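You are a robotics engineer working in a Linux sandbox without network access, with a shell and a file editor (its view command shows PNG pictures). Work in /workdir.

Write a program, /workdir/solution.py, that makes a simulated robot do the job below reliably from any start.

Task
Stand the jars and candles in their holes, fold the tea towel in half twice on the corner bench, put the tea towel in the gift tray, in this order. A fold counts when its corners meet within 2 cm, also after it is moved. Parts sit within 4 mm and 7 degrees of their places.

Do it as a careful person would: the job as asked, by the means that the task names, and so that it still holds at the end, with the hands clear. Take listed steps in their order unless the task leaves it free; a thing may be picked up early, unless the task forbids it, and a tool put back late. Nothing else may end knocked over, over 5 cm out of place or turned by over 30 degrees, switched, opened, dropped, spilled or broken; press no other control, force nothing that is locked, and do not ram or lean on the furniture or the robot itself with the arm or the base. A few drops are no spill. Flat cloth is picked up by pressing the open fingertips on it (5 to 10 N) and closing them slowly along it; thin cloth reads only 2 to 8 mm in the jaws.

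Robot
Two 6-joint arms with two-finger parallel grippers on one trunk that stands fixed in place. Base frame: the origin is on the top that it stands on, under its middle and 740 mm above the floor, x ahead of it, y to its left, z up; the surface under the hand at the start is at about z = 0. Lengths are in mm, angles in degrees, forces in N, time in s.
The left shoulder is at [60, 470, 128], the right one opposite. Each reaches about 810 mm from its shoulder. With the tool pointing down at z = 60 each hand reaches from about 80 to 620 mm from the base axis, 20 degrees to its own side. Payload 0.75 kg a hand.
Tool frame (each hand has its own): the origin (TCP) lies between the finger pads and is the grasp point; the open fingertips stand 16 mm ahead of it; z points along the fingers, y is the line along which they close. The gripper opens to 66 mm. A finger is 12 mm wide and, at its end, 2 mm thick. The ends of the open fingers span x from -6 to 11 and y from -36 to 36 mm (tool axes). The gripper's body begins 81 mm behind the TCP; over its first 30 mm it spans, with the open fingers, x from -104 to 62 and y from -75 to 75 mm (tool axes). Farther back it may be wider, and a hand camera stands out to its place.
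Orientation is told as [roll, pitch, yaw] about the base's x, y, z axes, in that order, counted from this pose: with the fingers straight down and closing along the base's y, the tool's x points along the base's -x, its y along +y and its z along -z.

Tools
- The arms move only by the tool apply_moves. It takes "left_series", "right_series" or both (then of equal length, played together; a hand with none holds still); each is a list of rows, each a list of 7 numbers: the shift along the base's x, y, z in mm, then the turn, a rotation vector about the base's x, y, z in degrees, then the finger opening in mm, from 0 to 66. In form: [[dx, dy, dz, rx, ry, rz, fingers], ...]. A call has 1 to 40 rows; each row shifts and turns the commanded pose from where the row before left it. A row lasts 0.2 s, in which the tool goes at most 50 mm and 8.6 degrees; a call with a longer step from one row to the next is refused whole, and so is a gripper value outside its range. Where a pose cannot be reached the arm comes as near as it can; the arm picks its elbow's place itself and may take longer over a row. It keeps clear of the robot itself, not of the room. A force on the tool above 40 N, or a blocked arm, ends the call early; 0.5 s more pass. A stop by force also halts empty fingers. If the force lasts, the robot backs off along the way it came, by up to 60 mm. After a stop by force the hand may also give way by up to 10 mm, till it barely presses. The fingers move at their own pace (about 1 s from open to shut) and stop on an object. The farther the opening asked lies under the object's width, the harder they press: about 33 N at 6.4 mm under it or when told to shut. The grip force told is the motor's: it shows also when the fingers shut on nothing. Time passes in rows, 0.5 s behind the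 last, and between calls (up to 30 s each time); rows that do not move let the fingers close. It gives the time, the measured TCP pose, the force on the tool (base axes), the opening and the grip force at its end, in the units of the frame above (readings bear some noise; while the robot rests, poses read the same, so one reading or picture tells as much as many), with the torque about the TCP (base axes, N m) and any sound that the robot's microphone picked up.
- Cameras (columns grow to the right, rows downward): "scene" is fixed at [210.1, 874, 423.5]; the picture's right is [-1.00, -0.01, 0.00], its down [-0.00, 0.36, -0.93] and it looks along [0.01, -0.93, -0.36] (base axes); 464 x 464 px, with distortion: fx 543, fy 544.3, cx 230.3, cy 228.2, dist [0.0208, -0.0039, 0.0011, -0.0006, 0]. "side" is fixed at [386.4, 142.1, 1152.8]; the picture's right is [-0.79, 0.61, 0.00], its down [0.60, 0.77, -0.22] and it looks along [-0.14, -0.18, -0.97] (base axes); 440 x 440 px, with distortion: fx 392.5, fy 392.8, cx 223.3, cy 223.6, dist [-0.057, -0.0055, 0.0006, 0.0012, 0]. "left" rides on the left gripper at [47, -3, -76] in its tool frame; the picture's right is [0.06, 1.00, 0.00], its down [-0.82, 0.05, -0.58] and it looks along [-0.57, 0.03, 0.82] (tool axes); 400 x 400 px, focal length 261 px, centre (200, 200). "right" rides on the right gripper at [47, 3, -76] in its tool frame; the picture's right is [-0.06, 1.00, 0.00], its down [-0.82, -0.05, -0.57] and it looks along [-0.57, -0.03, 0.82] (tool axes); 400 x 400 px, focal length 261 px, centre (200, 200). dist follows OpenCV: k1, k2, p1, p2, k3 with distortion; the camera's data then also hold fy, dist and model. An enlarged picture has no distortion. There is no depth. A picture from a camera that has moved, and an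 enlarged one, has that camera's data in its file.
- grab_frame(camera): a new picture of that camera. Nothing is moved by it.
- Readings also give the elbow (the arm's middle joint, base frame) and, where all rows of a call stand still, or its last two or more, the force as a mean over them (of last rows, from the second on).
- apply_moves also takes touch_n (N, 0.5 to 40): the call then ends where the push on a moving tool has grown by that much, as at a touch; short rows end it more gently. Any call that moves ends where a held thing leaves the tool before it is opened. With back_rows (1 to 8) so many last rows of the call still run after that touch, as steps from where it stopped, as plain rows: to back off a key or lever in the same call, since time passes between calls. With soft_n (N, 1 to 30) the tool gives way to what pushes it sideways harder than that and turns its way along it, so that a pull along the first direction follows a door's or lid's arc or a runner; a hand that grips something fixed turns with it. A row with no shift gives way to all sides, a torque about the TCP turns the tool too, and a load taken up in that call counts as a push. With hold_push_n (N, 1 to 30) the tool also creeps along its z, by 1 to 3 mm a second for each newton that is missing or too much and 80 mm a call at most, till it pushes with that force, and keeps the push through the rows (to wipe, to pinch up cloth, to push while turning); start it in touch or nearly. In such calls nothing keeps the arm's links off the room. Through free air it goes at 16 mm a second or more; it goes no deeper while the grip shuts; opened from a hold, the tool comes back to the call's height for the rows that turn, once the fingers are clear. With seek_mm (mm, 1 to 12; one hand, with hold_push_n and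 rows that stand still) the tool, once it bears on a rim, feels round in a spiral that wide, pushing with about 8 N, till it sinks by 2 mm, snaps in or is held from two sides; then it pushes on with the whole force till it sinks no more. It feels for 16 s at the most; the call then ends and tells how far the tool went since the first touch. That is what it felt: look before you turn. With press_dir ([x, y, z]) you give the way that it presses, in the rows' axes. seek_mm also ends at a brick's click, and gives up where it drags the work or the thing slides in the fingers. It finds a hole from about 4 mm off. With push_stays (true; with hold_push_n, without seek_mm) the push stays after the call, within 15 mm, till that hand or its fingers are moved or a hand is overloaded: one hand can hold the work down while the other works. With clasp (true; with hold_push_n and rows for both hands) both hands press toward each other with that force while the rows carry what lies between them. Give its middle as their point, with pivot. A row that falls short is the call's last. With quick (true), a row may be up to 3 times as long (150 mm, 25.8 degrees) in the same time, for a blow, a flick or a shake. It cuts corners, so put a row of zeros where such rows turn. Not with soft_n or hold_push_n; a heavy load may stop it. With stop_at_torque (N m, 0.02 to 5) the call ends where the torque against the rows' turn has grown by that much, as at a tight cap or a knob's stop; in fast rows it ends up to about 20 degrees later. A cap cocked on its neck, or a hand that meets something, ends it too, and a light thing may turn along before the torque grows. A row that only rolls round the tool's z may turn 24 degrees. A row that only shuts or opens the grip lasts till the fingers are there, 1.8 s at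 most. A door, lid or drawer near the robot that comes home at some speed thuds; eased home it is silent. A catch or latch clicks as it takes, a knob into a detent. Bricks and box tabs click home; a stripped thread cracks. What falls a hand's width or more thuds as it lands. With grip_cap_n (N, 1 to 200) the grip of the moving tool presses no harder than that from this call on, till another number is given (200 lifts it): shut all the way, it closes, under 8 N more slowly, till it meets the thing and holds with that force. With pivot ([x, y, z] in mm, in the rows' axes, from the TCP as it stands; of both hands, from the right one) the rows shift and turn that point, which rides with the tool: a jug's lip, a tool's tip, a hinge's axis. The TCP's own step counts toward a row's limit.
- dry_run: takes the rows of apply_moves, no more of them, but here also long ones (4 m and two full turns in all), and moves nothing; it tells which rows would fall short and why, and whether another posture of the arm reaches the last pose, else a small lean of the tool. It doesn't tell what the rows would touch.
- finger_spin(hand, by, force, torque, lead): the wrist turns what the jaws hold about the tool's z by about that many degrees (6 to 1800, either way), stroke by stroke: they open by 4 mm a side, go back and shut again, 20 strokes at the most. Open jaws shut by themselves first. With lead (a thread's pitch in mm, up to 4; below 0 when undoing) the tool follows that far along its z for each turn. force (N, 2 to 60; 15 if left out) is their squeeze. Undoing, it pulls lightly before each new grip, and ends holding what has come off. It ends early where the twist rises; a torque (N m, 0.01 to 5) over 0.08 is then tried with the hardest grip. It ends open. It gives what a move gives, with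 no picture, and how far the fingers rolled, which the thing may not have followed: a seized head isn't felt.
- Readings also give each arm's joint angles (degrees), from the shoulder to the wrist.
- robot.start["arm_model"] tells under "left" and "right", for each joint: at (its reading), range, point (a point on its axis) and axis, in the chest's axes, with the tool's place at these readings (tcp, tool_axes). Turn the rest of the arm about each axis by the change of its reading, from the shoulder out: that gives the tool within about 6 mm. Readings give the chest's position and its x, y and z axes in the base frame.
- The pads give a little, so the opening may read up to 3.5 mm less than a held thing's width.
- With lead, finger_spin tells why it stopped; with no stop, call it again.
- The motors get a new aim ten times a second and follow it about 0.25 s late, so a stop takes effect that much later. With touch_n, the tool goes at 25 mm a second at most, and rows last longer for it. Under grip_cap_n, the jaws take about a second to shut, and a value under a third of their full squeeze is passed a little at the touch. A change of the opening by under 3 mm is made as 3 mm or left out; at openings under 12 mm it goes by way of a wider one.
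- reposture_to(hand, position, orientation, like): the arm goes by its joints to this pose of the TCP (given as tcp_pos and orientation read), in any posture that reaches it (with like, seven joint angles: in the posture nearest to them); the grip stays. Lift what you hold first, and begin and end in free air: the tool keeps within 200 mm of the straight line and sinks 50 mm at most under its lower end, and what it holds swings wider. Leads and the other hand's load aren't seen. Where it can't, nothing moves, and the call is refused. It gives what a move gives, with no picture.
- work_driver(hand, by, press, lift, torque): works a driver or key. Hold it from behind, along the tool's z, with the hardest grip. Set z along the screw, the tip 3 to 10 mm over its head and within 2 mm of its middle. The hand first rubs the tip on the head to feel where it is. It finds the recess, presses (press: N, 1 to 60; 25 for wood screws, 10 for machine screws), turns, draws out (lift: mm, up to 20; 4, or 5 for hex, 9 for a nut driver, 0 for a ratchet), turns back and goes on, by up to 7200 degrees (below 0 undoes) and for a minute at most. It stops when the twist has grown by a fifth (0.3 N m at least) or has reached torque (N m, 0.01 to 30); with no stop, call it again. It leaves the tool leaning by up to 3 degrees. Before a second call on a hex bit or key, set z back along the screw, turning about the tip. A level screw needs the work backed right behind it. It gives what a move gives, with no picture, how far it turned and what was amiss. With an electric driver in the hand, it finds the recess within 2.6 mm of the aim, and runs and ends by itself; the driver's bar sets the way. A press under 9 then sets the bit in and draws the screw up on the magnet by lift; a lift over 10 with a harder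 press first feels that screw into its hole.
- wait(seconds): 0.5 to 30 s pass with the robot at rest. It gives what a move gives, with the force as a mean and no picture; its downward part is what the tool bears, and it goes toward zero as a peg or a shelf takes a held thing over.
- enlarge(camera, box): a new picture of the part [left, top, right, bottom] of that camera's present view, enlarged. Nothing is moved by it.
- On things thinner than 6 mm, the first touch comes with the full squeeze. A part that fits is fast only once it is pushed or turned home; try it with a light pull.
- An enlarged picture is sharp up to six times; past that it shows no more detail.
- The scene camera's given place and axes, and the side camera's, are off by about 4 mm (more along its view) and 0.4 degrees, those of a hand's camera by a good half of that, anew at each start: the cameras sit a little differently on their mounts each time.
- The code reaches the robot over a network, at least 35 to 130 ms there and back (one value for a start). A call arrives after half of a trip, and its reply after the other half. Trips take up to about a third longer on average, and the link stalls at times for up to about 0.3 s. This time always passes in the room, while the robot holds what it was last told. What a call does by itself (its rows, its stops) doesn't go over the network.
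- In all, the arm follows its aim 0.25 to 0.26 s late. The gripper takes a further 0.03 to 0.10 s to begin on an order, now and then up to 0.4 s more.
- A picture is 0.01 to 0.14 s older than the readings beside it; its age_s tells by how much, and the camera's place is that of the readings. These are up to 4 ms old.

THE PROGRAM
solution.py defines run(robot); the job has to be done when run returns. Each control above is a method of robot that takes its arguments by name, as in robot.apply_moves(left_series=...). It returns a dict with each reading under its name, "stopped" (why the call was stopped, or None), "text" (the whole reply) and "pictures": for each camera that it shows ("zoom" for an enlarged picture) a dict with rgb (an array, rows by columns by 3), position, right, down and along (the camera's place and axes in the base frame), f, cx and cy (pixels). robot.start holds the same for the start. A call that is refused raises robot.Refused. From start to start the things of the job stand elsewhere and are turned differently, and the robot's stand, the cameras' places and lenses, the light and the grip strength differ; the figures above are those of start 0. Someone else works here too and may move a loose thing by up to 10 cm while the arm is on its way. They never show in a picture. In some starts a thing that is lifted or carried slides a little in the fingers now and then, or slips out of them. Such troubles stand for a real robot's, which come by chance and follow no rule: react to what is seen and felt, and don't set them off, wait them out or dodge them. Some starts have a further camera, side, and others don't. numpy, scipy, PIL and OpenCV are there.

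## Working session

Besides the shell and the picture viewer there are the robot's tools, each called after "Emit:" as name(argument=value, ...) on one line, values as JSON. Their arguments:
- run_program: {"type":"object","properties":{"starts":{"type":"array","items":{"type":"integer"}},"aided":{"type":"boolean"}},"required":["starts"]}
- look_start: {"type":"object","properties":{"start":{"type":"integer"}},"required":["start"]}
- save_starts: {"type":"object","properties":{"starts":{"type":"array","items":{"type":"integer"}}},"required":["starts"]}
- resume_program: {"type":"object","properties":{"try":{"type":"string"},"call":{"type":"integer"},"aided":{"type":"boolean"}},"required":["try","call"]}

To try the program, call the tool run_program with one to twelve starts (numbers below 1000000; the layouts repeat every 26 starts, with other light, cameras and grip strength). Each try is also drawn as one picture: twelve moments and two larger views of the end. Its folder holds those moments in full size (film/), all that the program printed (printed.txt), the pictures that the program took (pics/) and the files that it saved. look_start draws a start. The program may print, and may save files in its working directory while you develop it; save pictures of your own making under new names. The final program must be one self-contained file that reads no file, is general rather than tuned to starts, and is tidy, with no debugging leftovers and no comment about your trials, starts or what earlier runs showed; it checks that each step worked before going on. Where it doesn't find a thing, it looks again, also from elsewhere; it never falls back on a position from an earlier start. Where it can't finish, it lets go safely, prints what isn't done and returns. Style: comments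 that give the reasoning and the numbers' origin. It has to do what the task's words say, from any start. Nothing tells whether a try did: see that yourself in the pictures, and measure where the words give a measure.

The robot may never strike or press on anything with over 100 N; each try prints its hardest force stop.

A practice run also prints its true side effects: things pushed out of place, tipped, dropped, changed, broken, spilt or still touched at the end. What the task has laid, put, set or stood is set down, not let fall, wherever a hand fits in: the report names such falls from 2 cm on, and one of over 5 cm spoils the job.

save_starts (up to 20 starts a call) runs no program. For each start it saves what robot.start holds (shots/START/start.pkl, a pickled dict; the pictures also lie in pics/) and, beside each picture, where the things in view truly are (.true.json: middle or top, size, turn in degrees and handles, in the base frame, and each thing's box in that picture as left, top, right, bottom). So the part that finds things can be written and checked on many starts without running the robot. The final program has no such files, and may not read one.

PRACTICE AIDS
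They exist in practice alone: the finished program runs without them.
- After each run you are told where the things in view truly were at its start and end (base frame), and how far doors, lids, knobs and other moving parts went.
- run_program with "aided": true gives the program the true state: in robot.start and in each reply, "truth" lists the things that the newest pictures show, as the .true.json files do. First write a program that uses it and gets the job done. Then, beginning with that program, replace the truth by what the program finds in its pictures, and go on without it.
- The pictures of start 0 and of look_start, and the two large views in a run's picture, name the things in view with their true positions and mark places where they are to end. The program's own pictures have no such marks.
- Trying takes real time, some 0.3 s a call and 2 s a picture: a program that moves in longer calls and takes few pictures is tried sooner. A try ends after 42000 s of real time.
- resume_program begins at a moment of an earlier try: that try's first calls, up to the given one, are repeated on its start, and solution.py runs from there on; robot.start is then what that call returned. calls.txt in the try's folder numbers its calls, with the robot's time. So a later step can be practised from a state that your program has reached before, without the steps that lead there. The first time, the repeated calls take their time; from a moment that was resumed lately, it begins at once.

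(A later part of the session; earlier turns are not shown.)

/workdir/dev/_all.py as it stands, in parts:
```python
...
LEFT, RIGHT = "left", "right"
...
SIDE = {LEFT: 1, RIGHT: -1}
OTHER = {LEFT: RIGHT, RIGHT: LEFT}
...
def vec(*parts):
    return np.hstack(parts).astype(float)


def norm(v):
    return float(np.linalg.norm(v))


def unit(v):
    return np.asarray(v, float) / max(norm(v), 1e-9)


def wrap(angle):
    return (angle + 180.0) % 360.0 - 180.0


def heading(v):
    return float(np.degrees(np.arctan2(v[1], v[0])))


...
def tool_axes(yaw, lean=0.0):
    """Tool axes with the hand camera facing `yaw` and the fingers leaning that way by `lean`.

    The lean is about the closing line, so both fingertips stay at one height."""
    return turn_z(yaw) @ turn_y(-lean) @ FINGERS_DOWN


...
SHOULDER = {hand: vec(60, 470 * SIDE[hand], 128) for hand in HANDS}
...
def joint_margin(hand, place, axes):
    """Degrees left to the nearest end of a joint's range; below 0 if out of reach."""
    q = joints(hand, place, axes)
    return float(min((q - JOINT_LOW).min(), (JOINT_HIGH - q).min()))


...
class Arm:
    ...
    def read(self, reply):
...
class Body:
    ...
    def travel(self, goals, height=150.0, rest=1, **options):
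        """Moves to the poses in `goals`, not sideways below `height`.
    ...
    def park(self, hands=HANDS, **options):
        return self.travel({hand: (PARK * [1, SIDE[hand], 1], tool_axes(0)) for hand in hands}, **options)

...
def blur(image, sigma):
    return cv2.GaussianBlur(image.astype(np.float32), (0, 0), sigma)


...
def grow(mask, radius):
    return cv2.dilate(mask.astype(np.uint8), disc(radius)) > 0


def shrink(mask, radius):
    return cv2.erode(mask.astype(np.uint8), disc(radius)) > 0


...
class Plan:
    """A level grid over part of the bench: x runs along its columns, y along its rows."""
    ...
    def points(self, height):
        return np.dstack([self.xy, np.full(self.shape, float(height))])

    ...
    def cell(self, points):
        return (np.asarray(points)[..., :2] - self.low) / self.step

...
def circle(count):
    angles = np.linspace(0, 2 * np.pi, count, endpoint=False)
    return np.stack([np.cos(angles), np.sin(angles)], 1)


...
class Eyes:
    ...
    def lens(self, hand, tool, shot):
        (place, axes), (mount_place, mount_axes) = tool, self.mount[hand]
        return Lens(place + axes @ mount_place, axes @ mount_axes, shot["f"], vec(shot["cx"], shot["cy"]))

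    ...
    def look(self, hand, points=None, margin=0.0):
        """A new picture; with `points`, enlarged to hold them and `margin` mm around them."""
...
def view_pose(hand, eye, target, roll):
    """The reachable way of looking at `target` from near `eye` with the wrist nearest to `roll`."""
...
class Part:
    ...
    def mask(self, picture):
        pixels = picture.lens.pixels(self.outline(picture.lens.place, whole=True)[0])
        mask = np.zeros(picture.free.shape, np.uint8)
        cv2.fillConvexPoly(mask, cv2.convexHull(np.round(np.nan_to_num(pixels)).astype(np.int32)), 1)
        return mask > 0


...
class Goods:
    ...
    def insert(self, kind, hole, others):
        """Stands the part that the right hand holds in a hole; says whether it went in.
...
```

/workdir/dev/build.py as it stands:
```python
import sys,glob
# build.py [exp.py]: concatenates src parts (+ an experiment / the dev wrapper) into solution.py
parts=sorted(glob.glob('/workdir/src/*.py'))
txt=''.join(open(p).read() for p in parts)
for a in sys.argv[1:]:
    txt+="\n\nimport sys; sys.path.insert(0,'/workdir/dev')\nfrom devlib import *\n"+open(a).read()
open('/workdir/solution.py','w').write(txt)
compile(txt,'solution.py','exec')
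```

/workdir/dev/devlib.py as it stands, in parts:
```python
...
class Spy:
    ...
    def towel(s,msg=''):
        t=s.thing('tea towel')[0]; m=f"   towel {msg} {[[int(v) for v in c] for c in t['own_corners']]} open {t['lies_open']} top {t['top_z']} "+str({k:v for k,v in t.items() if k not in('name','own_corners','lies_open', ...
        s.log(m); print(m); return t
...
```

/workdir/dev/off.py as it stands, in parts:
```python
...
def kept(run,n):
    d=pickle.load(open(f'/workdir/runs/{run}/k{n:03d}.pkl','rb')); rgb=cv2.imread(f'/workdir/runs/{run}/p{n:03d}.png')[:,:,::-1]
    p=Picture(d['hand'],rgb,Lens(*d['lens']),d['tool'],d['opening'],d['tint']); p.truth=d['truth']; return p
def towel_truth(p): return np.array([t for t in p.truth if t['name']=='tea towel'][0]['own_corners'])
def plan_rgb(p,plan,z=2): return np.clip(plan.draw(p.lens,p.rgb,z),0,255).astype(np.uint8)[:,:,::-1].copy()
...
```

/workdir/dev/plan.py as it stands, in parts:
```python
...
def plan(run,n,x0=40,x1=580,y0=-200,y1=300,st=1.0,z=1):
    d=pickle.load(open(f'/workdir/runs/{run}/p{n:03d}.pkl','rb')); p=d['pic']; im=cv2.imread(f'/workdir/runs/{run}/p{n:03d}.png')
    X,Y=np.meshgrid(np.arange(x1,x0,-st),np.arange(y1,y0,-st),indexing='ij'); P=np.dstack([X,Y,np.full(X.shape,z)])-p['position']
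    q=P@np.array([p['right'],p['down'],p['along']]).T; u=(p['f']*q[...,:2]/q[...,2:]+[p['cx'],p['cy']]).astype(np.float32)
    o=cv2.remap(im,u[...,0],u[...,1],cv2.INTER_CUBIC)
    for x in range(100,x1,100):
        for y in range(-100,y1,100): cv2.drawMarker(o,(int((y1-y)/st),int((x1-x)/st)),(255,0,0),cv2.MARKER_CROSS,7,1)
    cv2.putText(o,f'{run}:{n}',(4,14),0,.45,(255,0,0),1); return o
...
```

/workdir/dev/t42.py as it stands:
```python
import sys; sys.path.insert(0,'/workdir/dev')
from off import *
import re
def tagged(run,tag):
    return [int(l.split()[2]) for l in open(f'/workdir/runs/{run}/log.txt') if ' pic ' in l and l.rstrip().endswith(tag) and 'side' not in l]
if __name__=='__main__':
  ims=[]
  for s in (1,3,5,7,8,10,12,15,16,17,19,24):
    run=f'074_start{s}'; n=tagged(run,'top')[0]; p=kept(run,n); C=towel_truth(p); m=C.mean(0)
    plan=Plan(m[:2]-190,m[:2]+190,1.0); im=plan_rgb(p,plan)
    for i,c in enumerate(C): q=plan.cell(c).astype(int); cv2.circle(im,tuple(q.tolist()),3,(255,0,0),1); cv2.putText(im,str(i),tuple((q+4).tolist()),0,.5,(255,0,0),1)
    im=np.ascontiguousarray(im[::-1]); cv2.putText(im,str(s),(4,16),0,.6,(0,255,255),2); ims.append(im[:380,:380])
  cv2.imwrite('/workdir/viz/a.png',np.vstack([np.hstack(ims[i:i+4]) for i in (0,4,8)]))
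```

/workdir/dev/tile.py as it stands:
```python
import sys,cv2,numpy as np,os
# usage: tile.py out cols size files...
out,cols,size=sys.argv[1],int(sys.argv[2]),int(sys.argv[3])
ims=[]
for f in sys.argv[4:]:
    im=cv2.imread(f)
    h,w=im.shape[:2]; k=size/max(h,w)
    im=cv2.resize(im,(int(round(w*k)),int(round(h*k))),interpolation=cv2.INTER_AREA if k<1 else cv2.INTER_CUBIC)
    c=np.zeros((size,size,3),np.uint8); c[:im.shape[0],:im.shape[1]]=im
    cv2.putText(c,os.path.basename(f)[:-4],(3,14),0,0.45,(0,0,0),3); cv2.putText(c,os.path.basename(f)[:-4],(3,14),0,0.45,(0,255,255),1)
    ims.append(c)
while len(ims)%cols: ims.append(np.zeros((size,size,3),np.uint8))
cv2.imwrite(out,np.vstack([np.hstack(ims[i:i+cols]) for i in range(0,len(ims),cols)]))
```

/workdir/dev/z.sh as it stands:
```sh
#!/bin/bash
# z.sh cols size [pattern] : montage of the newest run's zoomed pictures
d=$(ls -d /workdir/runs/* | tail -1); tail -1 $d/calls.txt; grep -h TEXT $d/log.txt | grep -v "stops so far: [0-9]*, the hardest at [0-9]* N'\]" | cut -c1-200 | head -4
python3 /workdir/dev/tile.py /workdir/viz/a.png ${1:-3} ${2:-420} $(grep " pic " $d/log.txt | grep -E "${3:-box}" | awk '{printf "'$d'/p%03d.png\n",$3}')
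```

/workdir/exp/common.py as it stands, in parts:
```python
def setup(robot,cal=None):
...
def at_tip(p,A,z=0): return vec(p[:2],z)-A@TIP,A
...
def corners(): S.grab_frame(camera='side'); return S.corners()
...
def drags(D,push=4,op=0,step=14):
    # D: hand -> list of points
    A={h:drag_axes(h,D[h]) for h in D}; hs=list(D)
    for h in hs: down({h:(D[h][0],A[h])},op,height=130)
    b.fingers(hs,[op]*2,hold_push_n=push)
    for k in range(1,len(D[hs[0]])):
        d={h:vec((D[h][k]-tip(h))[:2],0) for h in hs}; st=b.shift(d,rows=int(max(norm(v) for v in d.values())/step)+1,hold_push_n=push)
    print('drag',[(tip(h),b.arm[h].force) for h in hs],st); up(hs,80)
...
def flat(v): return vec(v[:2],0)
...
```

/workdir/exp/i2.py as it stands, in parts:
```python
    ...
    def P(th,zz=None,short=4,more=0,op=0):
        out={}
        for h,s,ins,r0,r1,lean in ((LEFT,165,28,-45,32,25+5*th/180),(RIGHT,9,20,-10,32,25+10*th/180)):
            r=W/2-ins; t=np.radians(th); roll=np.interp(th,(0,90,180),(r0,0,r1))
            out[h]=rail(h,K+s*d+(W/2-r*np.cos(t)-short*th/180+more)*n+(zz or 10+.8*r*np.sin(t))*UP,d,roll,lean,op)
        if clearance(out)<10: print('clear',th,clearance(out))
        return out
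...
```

View /workdir/viz/a.png

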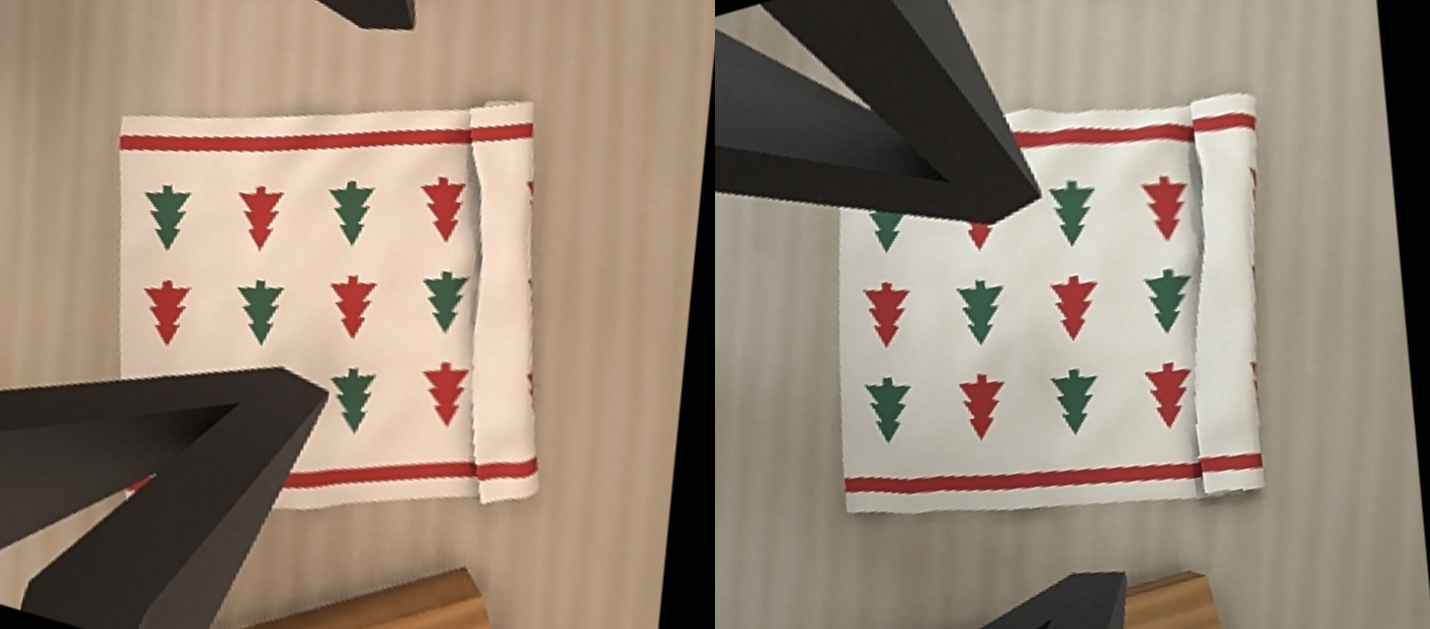

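```bash
cd /workdir && cat > src/70_cloth_sight.py <<'E'


# ---------------------------------------------------------------- seeing the towel

# The towel and its print, measured in pictures: a stripe along each long edge, and six columns
# of three trees between them, which all point across the towel the same way.
LENGTH, WIDTH = 390.0, 270.0
STRIPE_INSET, STRIPE_WIDTH = 18.6, 10.0
TREE_COLUMNS, TREE_ROWS = 32.5 + 65.0 * np.arange(6), -68.5 + 66.0 * np.arange(3)
HALF_TREE = np.array([[26, 0], [11, 8.7], [10.4, 4.4], [-1, 12.3], [-1.7, 6.9], [-13.8, 16], [-13.7, 3.3], [-19, 3.1]])
TREE = np.vstack([HALF_TREE, HALF_TREE[:0:-1] * [1, -1]])
TREE_AREA = 665.0


def cloth_colours(picture):
    """Per pixel: how white (0 on the bench, 1 on the towel), how red and how green it is."""
    bright = picture.light > 14
    red = (picture.yellow < -0.45) & (picture.redness > 0.4) & bright
    green = (picture.yellow > 0.25) & (picture.redness < -0.22) & (picture.warmth < 0) & bright
    # The white's tint differs with the camera and the light, so it is taken from beside the print.
    beside = grow(red | green, 7) & ~grow(red | green, 3) & picture.free & (picture.warmth < -0.03) & (picture.light > 60)
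    white = np.median(picture.warmth[beside]) if beside.sum() > 200 else -0.1
    return np.dstack([blur(picture.warmth, 0.8) / white * (abs(picture.yellow) < 0.25) * (picture.light > 40), red, green])


def pieces(mask, least):
    """The mask's connected pieces of at least that many cells, largest first."""
    count, labels, stats, _ = cv2.connectedComponentsWithStats(mask.astype(np.uint8), connectivity=8)
    return [labels == i for i in sorted(range(1, count), key=lambda i: -stats[i, 4]) if stats[i, 4] >= least]


class Cloth:
    """The towel from above, at 1 mm a cell: each cell comes from the picture that shows it finest."""

    def __init__(self, pictures, height=2.0, low=(20, -620), high=(640, 480)):
        self.plan = plan = Plan(low, high, 1.0)
        colours, best = np.zeros(plan.shape + (3,), np.float32), np.zeros(plan.shape)
        for picture in pictures:
            offset = plan.points(height) - picture.lens.place
            fineness = picture.lens.focal * abs(offset[..., 2]) / (offset ** 2).sum(2)
            fineness *= plan.draw(picture.lens, shrink(picture.free, 2), height) > 0.99
            colours[fineness > best] = plan.draw(picture.lens, cloth_colours(picture), height)[fineness > best]
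            best = np.maximum(best, fineness)
        self.seen = best > 0
        self.whiteness, self.red, self.green = colours[..., 0], colours[..., 1] > 0.5, colours[..., 2] > 0.5
        self.ink = self.red | self.green
        white = shrink(self.whiteness > 0.5, 1)
        whole = pieces(shrink(grow(white | self.ink & grow(white, 18), 3), 2), 2500)
        whole = max(whole, key=lambda piece: min((piece & self.ink).sum(), (piece & white).sum()), default=self.seen & False)
        self.mask = ndimage.binary_fill_holes(whole)
        self.ink &= self.mask
E
cat > dev/t50.py <<'E'
import sys; sys.path.insert(0,'/workdir/dev')
from t42 import *
def draw(c,m,half=190,rgb=None):
    im=np.zeros(c.plan.shape+(3,),np.uint8); im[:]=np.clip(c.whiteness*120+60,0,255).astype(np.uint8)[...,None]
    im[c.red]=(0,0,255); im[c.green]=(0,160,0); im[~c.seen]=(60,0,0)
    cv2.drawContours(im,cv2.findContours(c.mask.astype(np.uint8),0,1)[0],-1,(0,255,255),1); return im
def crop(c,im,m,half=190):
    q=c.plan.cell(m).astype(int); im=np.pad(im,((half,half),(half,half),(0,0))); return np.ascontiguousarray(im[q[1]:q[1]+2*half,q[0]:q[0]+2*half][::-1])
if __name__=='__main__':
  import time; ims=[]
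  for s in (1,3,5,7,8,10,12,15,16,17,19,24):
    run=f'074_start{s}'; P=[kept(run,n) for n in tagged(run,'both')]; t=time.time(); c=Cloth(P); m=towel_truth(P[0]).mean(0)
    im=crop(c,draw(c,m),m); cv2.putText(im,str(s),(4,16),0,.6,(0,255,255),2); ims.append(im)
  print(time.time()-t)
  cv2.imwrite('/workdir/viz/a.png',np.vstack([np.hstack(ims[i:i+4]) for i in (0,4,8)]))
E
python3 dev/t50.py
```

```text
0.17436575889587402
```

View /workdir/viz/a.png

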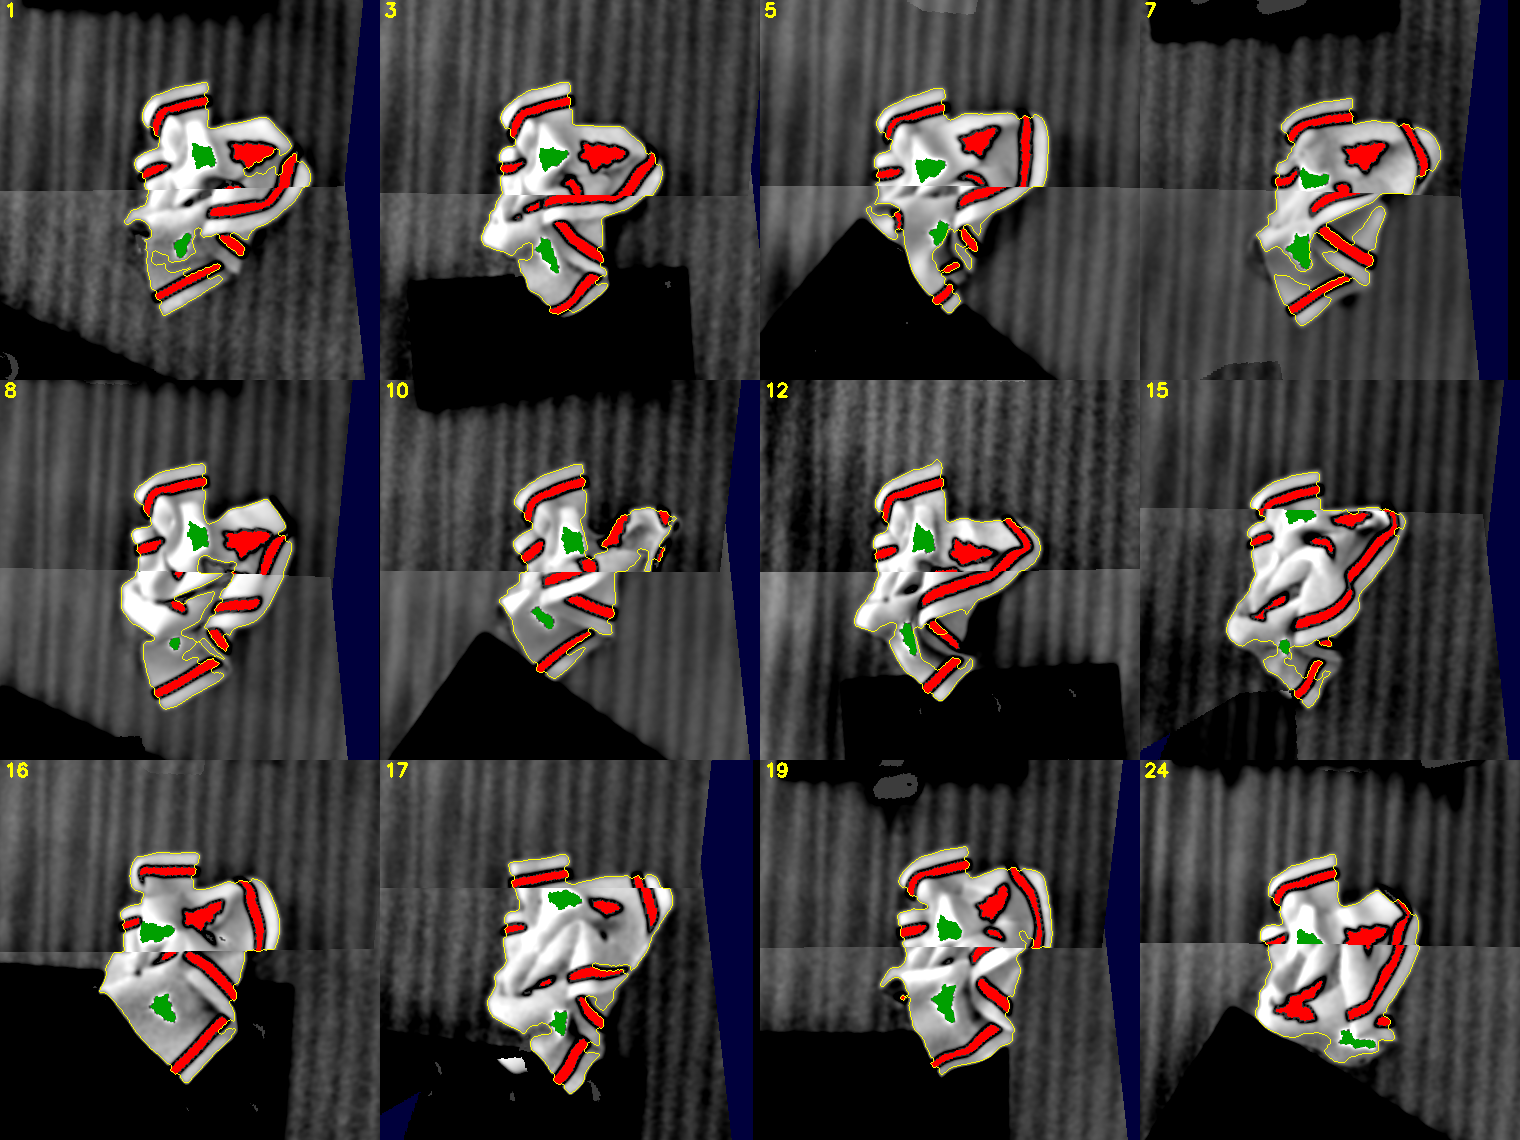

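```bash
cd /workdir && python3 - <<'E'
s=open('src/70_cloth_sight.py').read()
s=s[:s.index('def cloth_colours')]+'''def pieces(mask, least):
    """The mask's connected pieces of at least that many cells, largest first."""
    count, labels, stats, _ = cv2.connectedComponentsWithStats(mask.astype(np.uint8), connectivity=8)
    return [labels == i for i in sorted(range(1, count), key=lambda i: -stats[i, 4]) if stats[i, 4] >= least]


def distance_to(mask):
    return cv2.distanceTransform((~mask).astype(np.uint8), cv2.DIST_L2, 5)


def border(mask):
    """The cells along the mask's longest outline, anticlockwise."""
    return max(cv2.findContours(mask.astype(np.uint8), cv2.RETR_EXTERNAL, cv2.CHAIN_APPROX_NONE)[0], key=len)[::-1, 0]


def cloth_colours(picture, plan, height):
    """Per cell: how white it is (0 on the bench, 1 on the towel), and whether it is red or green."""
    seen = plan.draw(picture.lens, shrink(picture.free, 2), height) > 0.99
    warmth, yellow, redness, light = (plan.draw(picture.lens, channel, height) for channel in (
        blur(picture.warmth, 0.6), picture.yellow, picture.redness, picture.light))
    red = seen & (yellow < -0.45) & (redness > 0.4) & (light > 14)
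    green = seen & (yellow > 0.25) & (redness < -0.22) & (warmth < 0) & (light > 14)
    pale = seen & (abs(yellow) < 0.15) & (abs(warmth) < 0.25) & (light > 45)
    # White and bench differ little, and by the light: both are measured here, in and around the print.
    away = distance_to((red | green) & (blur(pale, 12) > 0.3))
    white, bench = (np.median(warmth[pale & ring]) if (pale & ring).sum() > 300 else usual for ring, usual in (
        ((away > 6) & (away < 12), -0.1), ((away > 45) & (away < 90), 0.0)))
    return np.dstack([(bench - warmth) / max(bench - white, 0.05) * pale, red, green]), seen


class Cloth:
    """The towel from above, at 1 mm a cell: each cell comes from the picture that shows it finest."""

    def __init__(self, pictures, height=2.0):
        self.plan = plan = Plan((20, -620), (640, 480), 1.0)
        colours, best = np.zeros(plan.shape + (3,), np.float32), np.zeros(plan.shape)
        for picture in pictures:
            offset = plan.points(height) - picture.lens.place
            drawn, seen = cloth_colours(picture, plan, height)
            fineness = seen * picture.lens.focal * abs(offset[..., 2]) / (offset ** 2).sum(2)
            colours[fineness > best] = drawn[fineness > best]
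            best = np.maximum(best, fineness)
        self.seen = best > 0
        self.whiteness, red, green = colours[..., 0], colours[..., 1] > 0, colours[..., 2] > 0
        white = grow(shrink(self.whiteness > 0.5, 1), 1)
        ink = (red | green) & grow(white, 20)
        whole = pieces(grow(shrink(shrink(grow(white | ink, 5), 5), 2), 2), 2000)
        whole = max(whole, key=lambda piece: min((piece & ink).sum(), (piece & white).sum()), default=white & False)
        self.mask = ndimage.binary_fill_holes(whole)
        self.red, self.ink = red & grow(self.mask, 2), ink & grow(self.mask, 2)

    def points(self, mask):
        return self.plan.xy[mask]

    def stripes(self):
        """The red that is long and of even width, as a tree is not."""
        found = np.zeros_like(self.red)
        for piece in pieces(self.red, 90):
            depth = distance_to(~piece)
            ridge = depth[piece & (depth >= ndimage.maximum_filter(depth, 3) - 0.3)]
            if ridge.max() < 8 and piece.sum() > 9 * ridge.max() ** 2 and np.median(ridge) > 0.72 * ridge.max():
                found |= piece
        return found
'''
open('src/70_cloth_sight.py','w').write(s)
E
cat > dev/t51.py <<'E'
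from t50 import *
ims=[]
for s in (1,3,5,7,8,10,12,15,16,17,19,24):
    run=f'074_start{s}'; P=[kept(run,n) for n in tagged(run,'top')]; c=Cloth(P,10); m=towel_truth(P[0]).mean(0)
    im=draw(c,m); im[c.stripes()]=(255,0,255); im=crop(c,im,m,160); cv2.putText(im,str(s),(4,16),0,.6,(0,255,255),2); ims.append(im)
cv2.imwrite('/workdir/viz/a.png',np.vstack([np.hstack(ims[i:i+4]) for i in (0,4,8)]))
E
cd dev && python3 t51.py
```

```text
Traceback (most recent call last):
  File "/workdir/dev/t51.py", line 5, in <module>
    im=draw(c,m); im[c.stripes()]=(255,0,255); im=crop(c,im,m,160); cv2.putText(im,str(s),(4,16),0,.6,(0,255,255),2); ims.append(im)
  File "/workdir/dev/t50.py", line 5, in draw
    im[c.red]=(0,0,255); im[c.green]=(0,160,0); im[~c.seen]=(60,0,0)
                            ^^^^^^^
AttributeError: 'Cloth' object has no attribute 'green'. Did you mean: 'seen'?
```

View /workdir/viz/a.png

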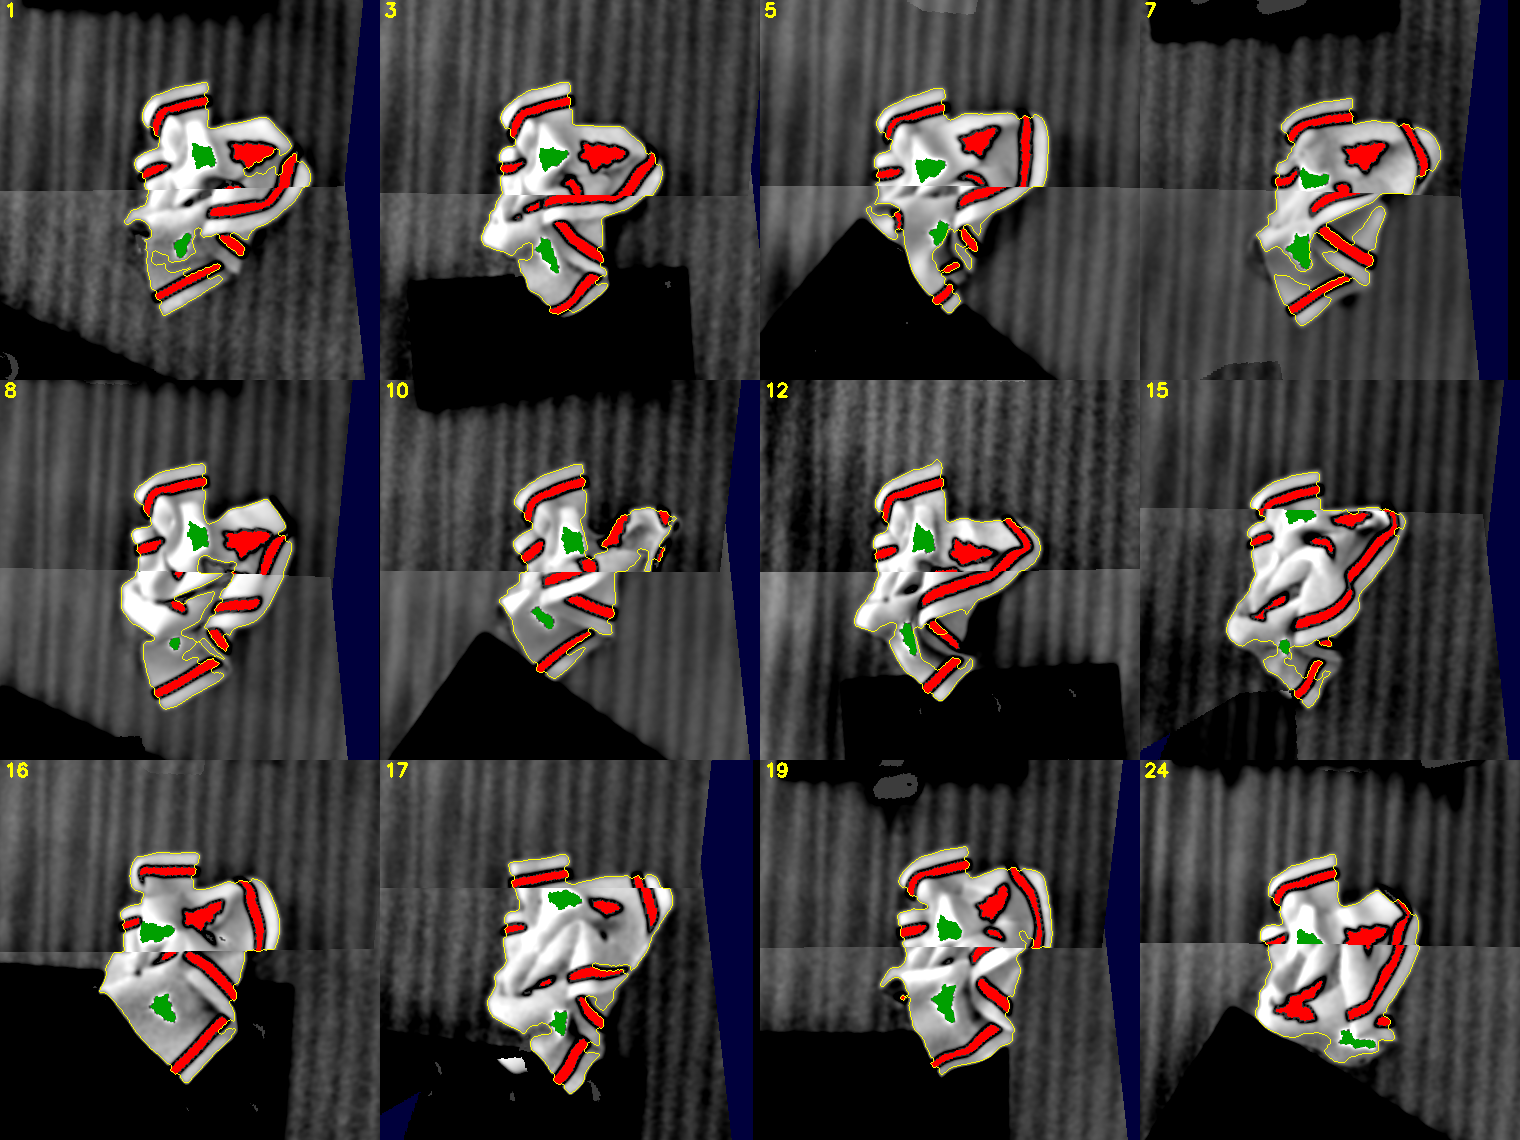

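```bash
cd /workdir/dev && rm -f ../viz/a.png && sed -i 's/im\[c.red\]=(0,0,255); im\[c.green\]=(0,160,0)/im[c.ink]=(0,160,0); im[c.red]=(0,0,255)/' t50.py && sed -i '2a rm -f /workdir/viz/a.png' z.sh && python3 t51.py
```

```text
(no output)
```

View /workdir/viz/a.png

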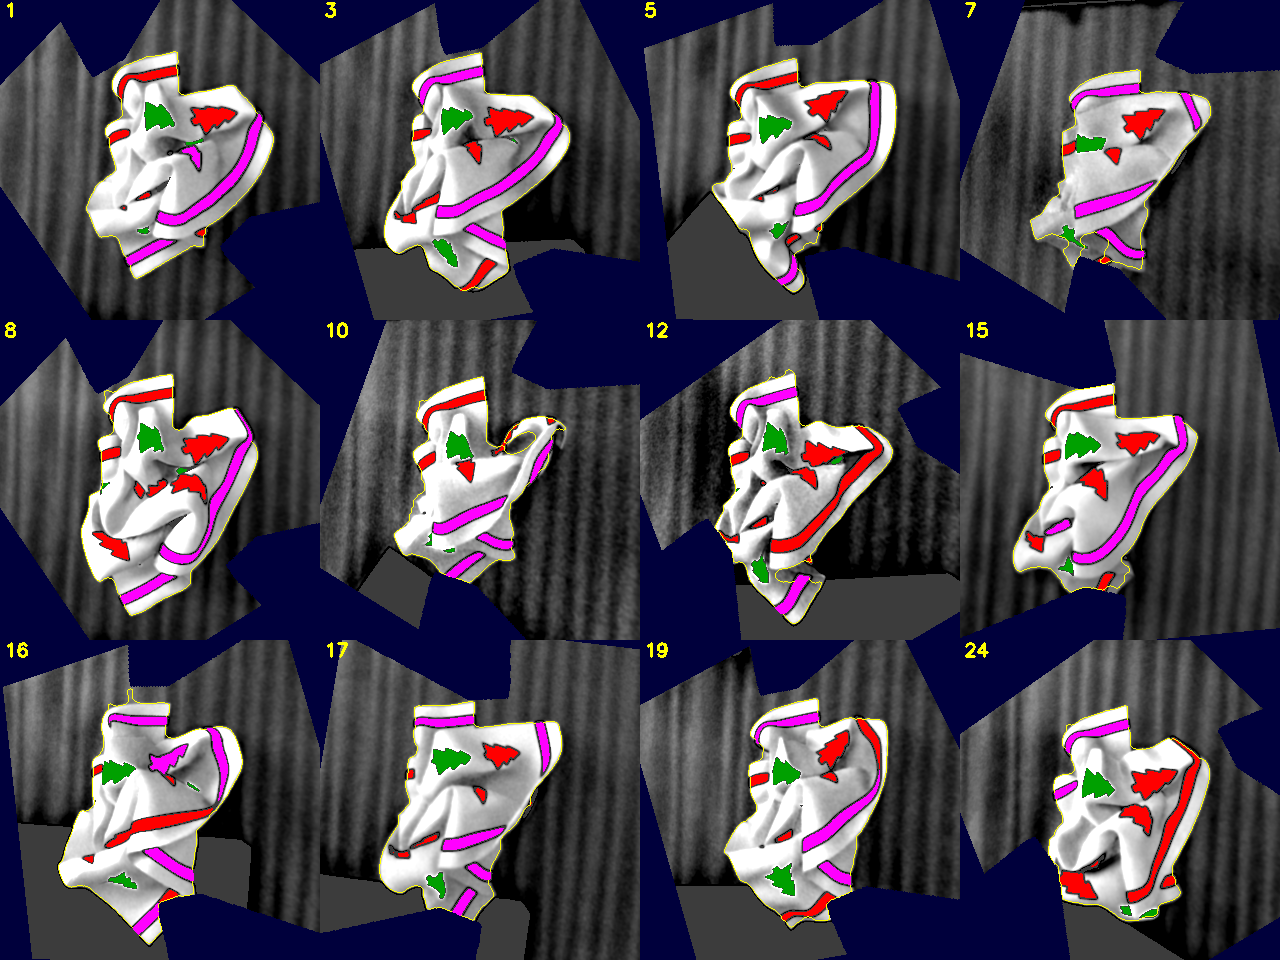

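```bash
cd /workdir && cat >> exp/common.py <<'E'
def startno(): return int(os.getcwd().split('start')[-1])
def top(at,h=LEFT,z=400,tag='top',half=None):
    S.tag=tag; at=flat(at); b.park([OTHER[h]],opening=66); b.travel({h:view_pose(h,at+vec(-50,40*SIDE[h],z),at,0)},opening=66); p=e.look(h) if half is None else e.look(h,at,half); S.tag=''; return p
def tc(): return S.corners()
def press_axes(h,pts,close):
    # closing line along each heading in `close`, one per point
    best=None
    for flip in (90,-90):
        for lean in range(-30,31,10):
            As=[tool_axes(c+flip,lean) for c in close]; m=min(joint_margin(h,*at_tip(p,A,z)) for p,A in zip(pts,As) for z in (0,60))
            sc=20*min(m-3,0)-.5*abs(lean)-.1*abs(wrap(close[0]+flip-heading(pts[0]-SHOULDER[h])))
            if best is None or sc>best[0]: best=(sc,As)
    return best[1]
E
cat > exp/j1.py <<'E'
def run(robot):
    s=startno(); setup(robot,f'074_start{s}'); y0={1:40,7:40,10:60,17:60}[s]
    p=top((330,30)); C=tc(); c=Cloth([p]); P=c.points(c.red); off=0
    c0=vec(P[np.linalg.norm(P-C[0][:2]+[22,18],axis=1).argmin()],0); print(C[0],c0)
    y0=C[:,1].mean()
    drags({LEFT:[c0,vec(490,y0+90,0)]},push=3); top((360,y0)); C=tc(); S.towel()
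    a=flat(C[0]+30*unit(C[2]-C[0])); q=flat(C[2]+22*unit(C[0]-C[2]))
    if C[2][2]<6:
        drags({LEFT:[a,a],RIGHT:[q,a+385*unit(vec(130,y0-90,0)-a)]},push=3); top((330,y0)); S.towel()
E
python3 dev/build.py exp/common.py exp/j1.py
cat > dev/pv.py <<'E'
# pv.py run tag [half] [cols]: plan views of the tagged pictures of all starts of a run
from t50 import *
import os
run,tag=sys.argv[1],sys.argv[2]; half=int(sys.argv[3]) if len(sys.argv)>3 else 260; cols=int(sys.argv[4]) if len(sys.argv)>4 else 4; size=int(sys.argv[5]) if len(sys.argv)>5 else 380
if os.path.exists('/workdir/viz/a.png'): os.remove('/workdir/viz/a.png')
ims=[]
for r in sorted(glob.glob(f'/workdir/runs/{run}*'),key=lambda r:int(r.split('start')[-1])):
    r=os.path.basename(r)
    for n in tagged(r,tag):
        p=kept(r,n); C=towel_truth(p); m=vec(330,C[:,1].mean()); plan=Plan(m-half,m+half,2*half/size); im=np.ascontiguousarray(plan_rgb(p,plan)[:size,:size][::-1])
        for i,c in enumerate(C): q=plan.cell(c).astype(int); q=(int(q[0]),int(size-1-q[1])); cv2.circle(im,q,3,(255,0,0),1); cv2.putText(im,str(i),(q[0]+4,q[1]),0,.5,(255,0,0),1)
        cv2.putText(im,r[9:]+':'+str(n),(4,16),0,.6,(0,255,255),2); ims.append(im)
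ims+=[ims[0]*0]*(-len(ims)%cols)
cv2.imwrite('/workdir/viz/a.png',np.vstack([np.hstack(ims[i:i+cols]) for i in range(0,len(ims),cols)]))
E
```

```text
(no output)
```

Emit:
run_program(starts=[1,7,10], aided=true)

```text
start 1: the program ran to its end; ended at 43 s after 24 calls; force stops 0; side effects: none; picture: runs/084_start1/film.png
truly, at the start (base frame, mm): gift tray middle [327.0, -310.0, 12.0], turned 66.0 degrees; jam jar middle [305.0, 277.0, 33.0], turned 35.0 degrees; jam jar middle [393.0, 274.0, 33.0], turned -91.0 degrees; jam jar middle [467.0, 272.0, 33.0], turned -91.0 degrees; beeswax candle middle [318.0, 208.0, 41.0], turned -91.0 degrees; beeswax candle middle [392.0, 206.0, 41.0], turned -91.0 degrees; beeswax candle middle [433.0, 204.0, 41.0], turned 0.0 degrees; tea towel middle [436.0, -23.0, 23.0], its own corners [[453.0, 91.0, 2.0], [379.0, -39.0, 2.0], [410.0, -142.0, 1.0], [511.0, 25.0, 1.0]], 23% lying open; corner bench top [350.0, -72.0, 0.0], turned -90.0 degrees; gift tray top [379.0, -333.0, 6.0], turned 66.0 degrees; plywood goods board middle [393.0, 242.0, 5.0], turned -91.0 degrees; green t-shirt middle [429.0, 460.0, 35.0], its own corners (two of the hem, then the upper outer ends) [[331.0, 438.0, 2.0], [421.0, 425.0, 1.0], [500.0, 389.0, 1.0], [394.0, 558.0, 1.0]], the middle of its top edge [526.0, 499.0, 8.0], 22% lying open
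truly, at the end (base frame, mm): gift tray middle [327.0, -310.0, 12.0], turned 66.0 degrees; jam jar middle [305.0, 277.0, 33.0], turned 35.0 degrees; jam jar middle [393.0, 274.0, 33.0], turned -91.0 degrees; jam jar middle [467.0, 272.0, 33.0], turned -91.0 degrees; beeswax candle middle [318.0, 208.0, 41.0], turned -91.0 degrees; beeswax candle middle [392.0, 206.0, 41.0], turned -91.0 degrees; beeswax candle middle [433.0, 204.0, 41.0], turned 0.0 degrees; tea towel middle [332.0, -36.0, 10.0], its own corners [[481.0, 89.0, 2.0], [294.0, 8.0, 1.0], [118.0, -118.0, 6.0], [483.0, -76.0, 1.0]], 48% lying open; corner bench top [350.0, -72.0, 0.0], turned -90.0 degrees; gift tray top [379.0, -333.0, 6.0], turned 66.0 degrees; plywood goods board middle [393.0, 242.0, 5.0], turned -91.0 degrees
[453.  91.   2.] [431.  71.   0.]
drag [(array([484.2,  71.3,   1.2]), array([-7.8,  5.3,  5.3]))] None
   towel  [[499, 80, 1], [379, -39, 1], [408, -141, 1], [518, 22, 1]] open 0.24 top 75.0 
drag [(array([488.3,  52.7,   1. ]), array([ 7.2, -7.5,  6.2])), (array([ 137.3, -101.1,    2.3]), array([3. , 5.7, 5.7]))] None
   towel  [[481, 89, 2], [294, 8, 1], [118, -118, 6], [483, -76, 1]] open 0.48 top 48.0

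start 7: the program ran to its end; ended at 41 s after 24 calls; force stops 0; side effects: none; picture: runs/084_start7/film.png
truly, at the start (base frame, mm): gift tray middle [410.0, -368.0, 12.0], turned -85.0 degrees; jam jar middle [321.0, 388.0, 33.0], turned -86.0 degrees; jam jar middle [395.0, 393.0, 33.0], turned -86.0 degrees; jam jar middle [456.0, 390.0, 33.0], turned 130.0 degrees; beeswax candle middle [326.0, 320.0, 41.0], turned -86.0 degrees; beeswax candle middle [392.0, 311.0, 41.0], turned -76.0 degrees; beeswax candle middle [473.0, 330.0, 41.0], turned -86.0 degrees; tea towel middle [447.0, 113.0, 21.0], its own corners [[483.0, 220.0, 1.0], [398.0, 104.0, 1.0], [431.0, -8.0, 1.0], [537.0, 188.0, 2.0]], 19% lying open; corner bench top [350.0, 28.0, 0.0], turned -90.0 degrees; gift tray top [353.0, -373.0, 6.0], turned -85.0 degrees; plywood goods board middle [397.0, 361.0, 5.0], turned -86.0 degrees; green t-shirt middle [428.0, 560.0, 35.0], its own corners (two of the hem, then the upper outer ends) [[331.0, 539.0, 2.0], [421.0, 525.0, 1.0], [500.0, 489.0, 1.0], [394.0, 658.0, 1.0]], the middle of its top edge [526.0, 599.0, 8.0], 22% lying open
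truly, at the end (base frame, mm): gift tray middle [410.0, -368.0, 12.0], turned -85.0 degrees; jam jar middle [321.0, 388.0, 33.0], turned -86.0 degrees; jam jar middle [395.0, 393.0, 33.0], turned -86.0 degrees; jam jar middle [456.0, 390.0, 33.0], turned 130.0 degrees; beeswax candle middle [326.0, 320.0, 41.0], turned -86.0 degrees; beeswax candle middle [392.0, 311.0, 41.0], turned -76.0 degrees; beeswax candle middle [473.0, 330.0, 41.0], turned -86.0 degrees; tea towel middle [347.0, 135.0, 12.0], its own corners [[499.0, 232.0, 1.0], [301.0, 161.0, 1.0], [153.0, 28.0, 1.0], [515.0, 140.0, 2.0]], 32% lying open; corner bench top [350.0, 28.0, 0.0], turned -90.0 degrees; gift tray top [353.0, -373.0, 6.0], turned -85.0 degrees; plywood goods board middle [397.0, 361.0, 5.0], turned -86.0 degrees
[483. 220.   1.] [463. 197.   0.]
drag [(array([485.9, 213.4,   2.6]), array([-5.4,  2.9,  3.1]))] None
   towel  [[504, 233, 1], [399, 107, 1], [425, -2, 1], [549, 190, 1]] open 0.21 top 72.0 
drag [(array([493.5, 203.7,   2.7]), array([ 4.8, -3.6,  6. ])), (array([158.1,  48.1,   4.7]), array([5. , 7.9, 5.7]))] None
   towel  [[499, 232, 1], [301, 161, 1], [153, 28, 1], [515, 140, 2]] open 0.32 top 54.0

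start 10: the program ran to its end; ended at 42 s after 24 calls; force stops 0; side effects: none; picture: runs/084_start10/film.png
truly, at the start (base frame, mm): gift tray middle [358.0, -174.0, 12.0], turned 144.0 degrees; jam jar middle [310.0, 367.0, 33.0], turned -83.0 degrees; jam jar middle [384.0, 376.0, 33.0], turned -83.0 degrees; jam jar middle [458.0, 396.0, 33.0], turned 84.0 degrees; beeswax candle middle [355.0, 316.0, 41.0], turned -87.0 degrees; beeswax candle middle [416.0, 328.0, 41.0], turned 104.0 degrees; beeswax candle middle [496.0, 300.0, 41.0], turned 111.0 degrees; tea towel middle [421.0, 91.0, 24.0], its own corners [[440.0, 201.0, 1.0], [372.0, 74.0, 3.0], [413.0, -22.0, 1.0], [511.0, 130.0, 22.0]], 18% lying open; corner bench top [350.0, 28.0, 0.0], turned -90.0 degrees; gift tray top [391.0, -128.0, 6.0], turned 144.0 degrees; plywood goods board middle [388.0, 344.0, 5.0], turned -83.0 degrees
truly, at the end (base frame, mm): gift tray middle [329.0, -196.0, 12.0], turned 154.0 degrees; jam jar middle [310.0, 367.0, 33.0], turned -83.0 degrees; jam jar middle [384.0, 376.0, 33.0], turned -83.0 degrees; jam jar middle [458.0, 396.0, 33.0], turned 84.0 degrees; beeswax candle middle [355.0, 316.0, 41.0], turned -87.0 degrees; beeswax candle middle [416.0, 328.0, 41.0], turned 104.0 degrees; beeswax candle middle [496.0, 300.0, 41.0], turned 111.0 degrees; tea towel middle [348.0, 72.0, 11.0], its own corners [[496.0, 207.0, 2.0], [294.0, 124.0, 3.0], [134.0, -7.0, 1.0], [450.0, -8.0, 1.0]], 45% lying open; corner bench top [350.0, 28.0, 0.0], turned -90.0 degrees; gift tray top [354.0, -145.0, 6.0], turned 154.0 degrees; plywood goods board middle [388.0, 344.0, 5.0], turned -83.0 degrees
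[440. 201.   1.] [421. 178.   0.]
drag [(array([486.9, 184. ,   3.2]), array([-6.2,  4.3,  7.2]))] None
   towel  [[503, 207, 2], [376, 90, 2], [381, 2, 1], [531, 88, 10]] open 0.19 top 65.0 
drag [(array([486. , 182. ,   3.2]), array([-5.7,  3.7,  5. ])), (array([146.6,  10.1,   1.4]), array([2.9, 5.5, 7.3]))] None
   towel  [[496, 207, 2], [294, 124, 3], [134, -7, 1], [450, -8, 1]] open 0.45 top 48.0
```

```bash
cd /workdir/dev && python3 pv.py 084 top 250 3 400
```

```text
(no output)
```

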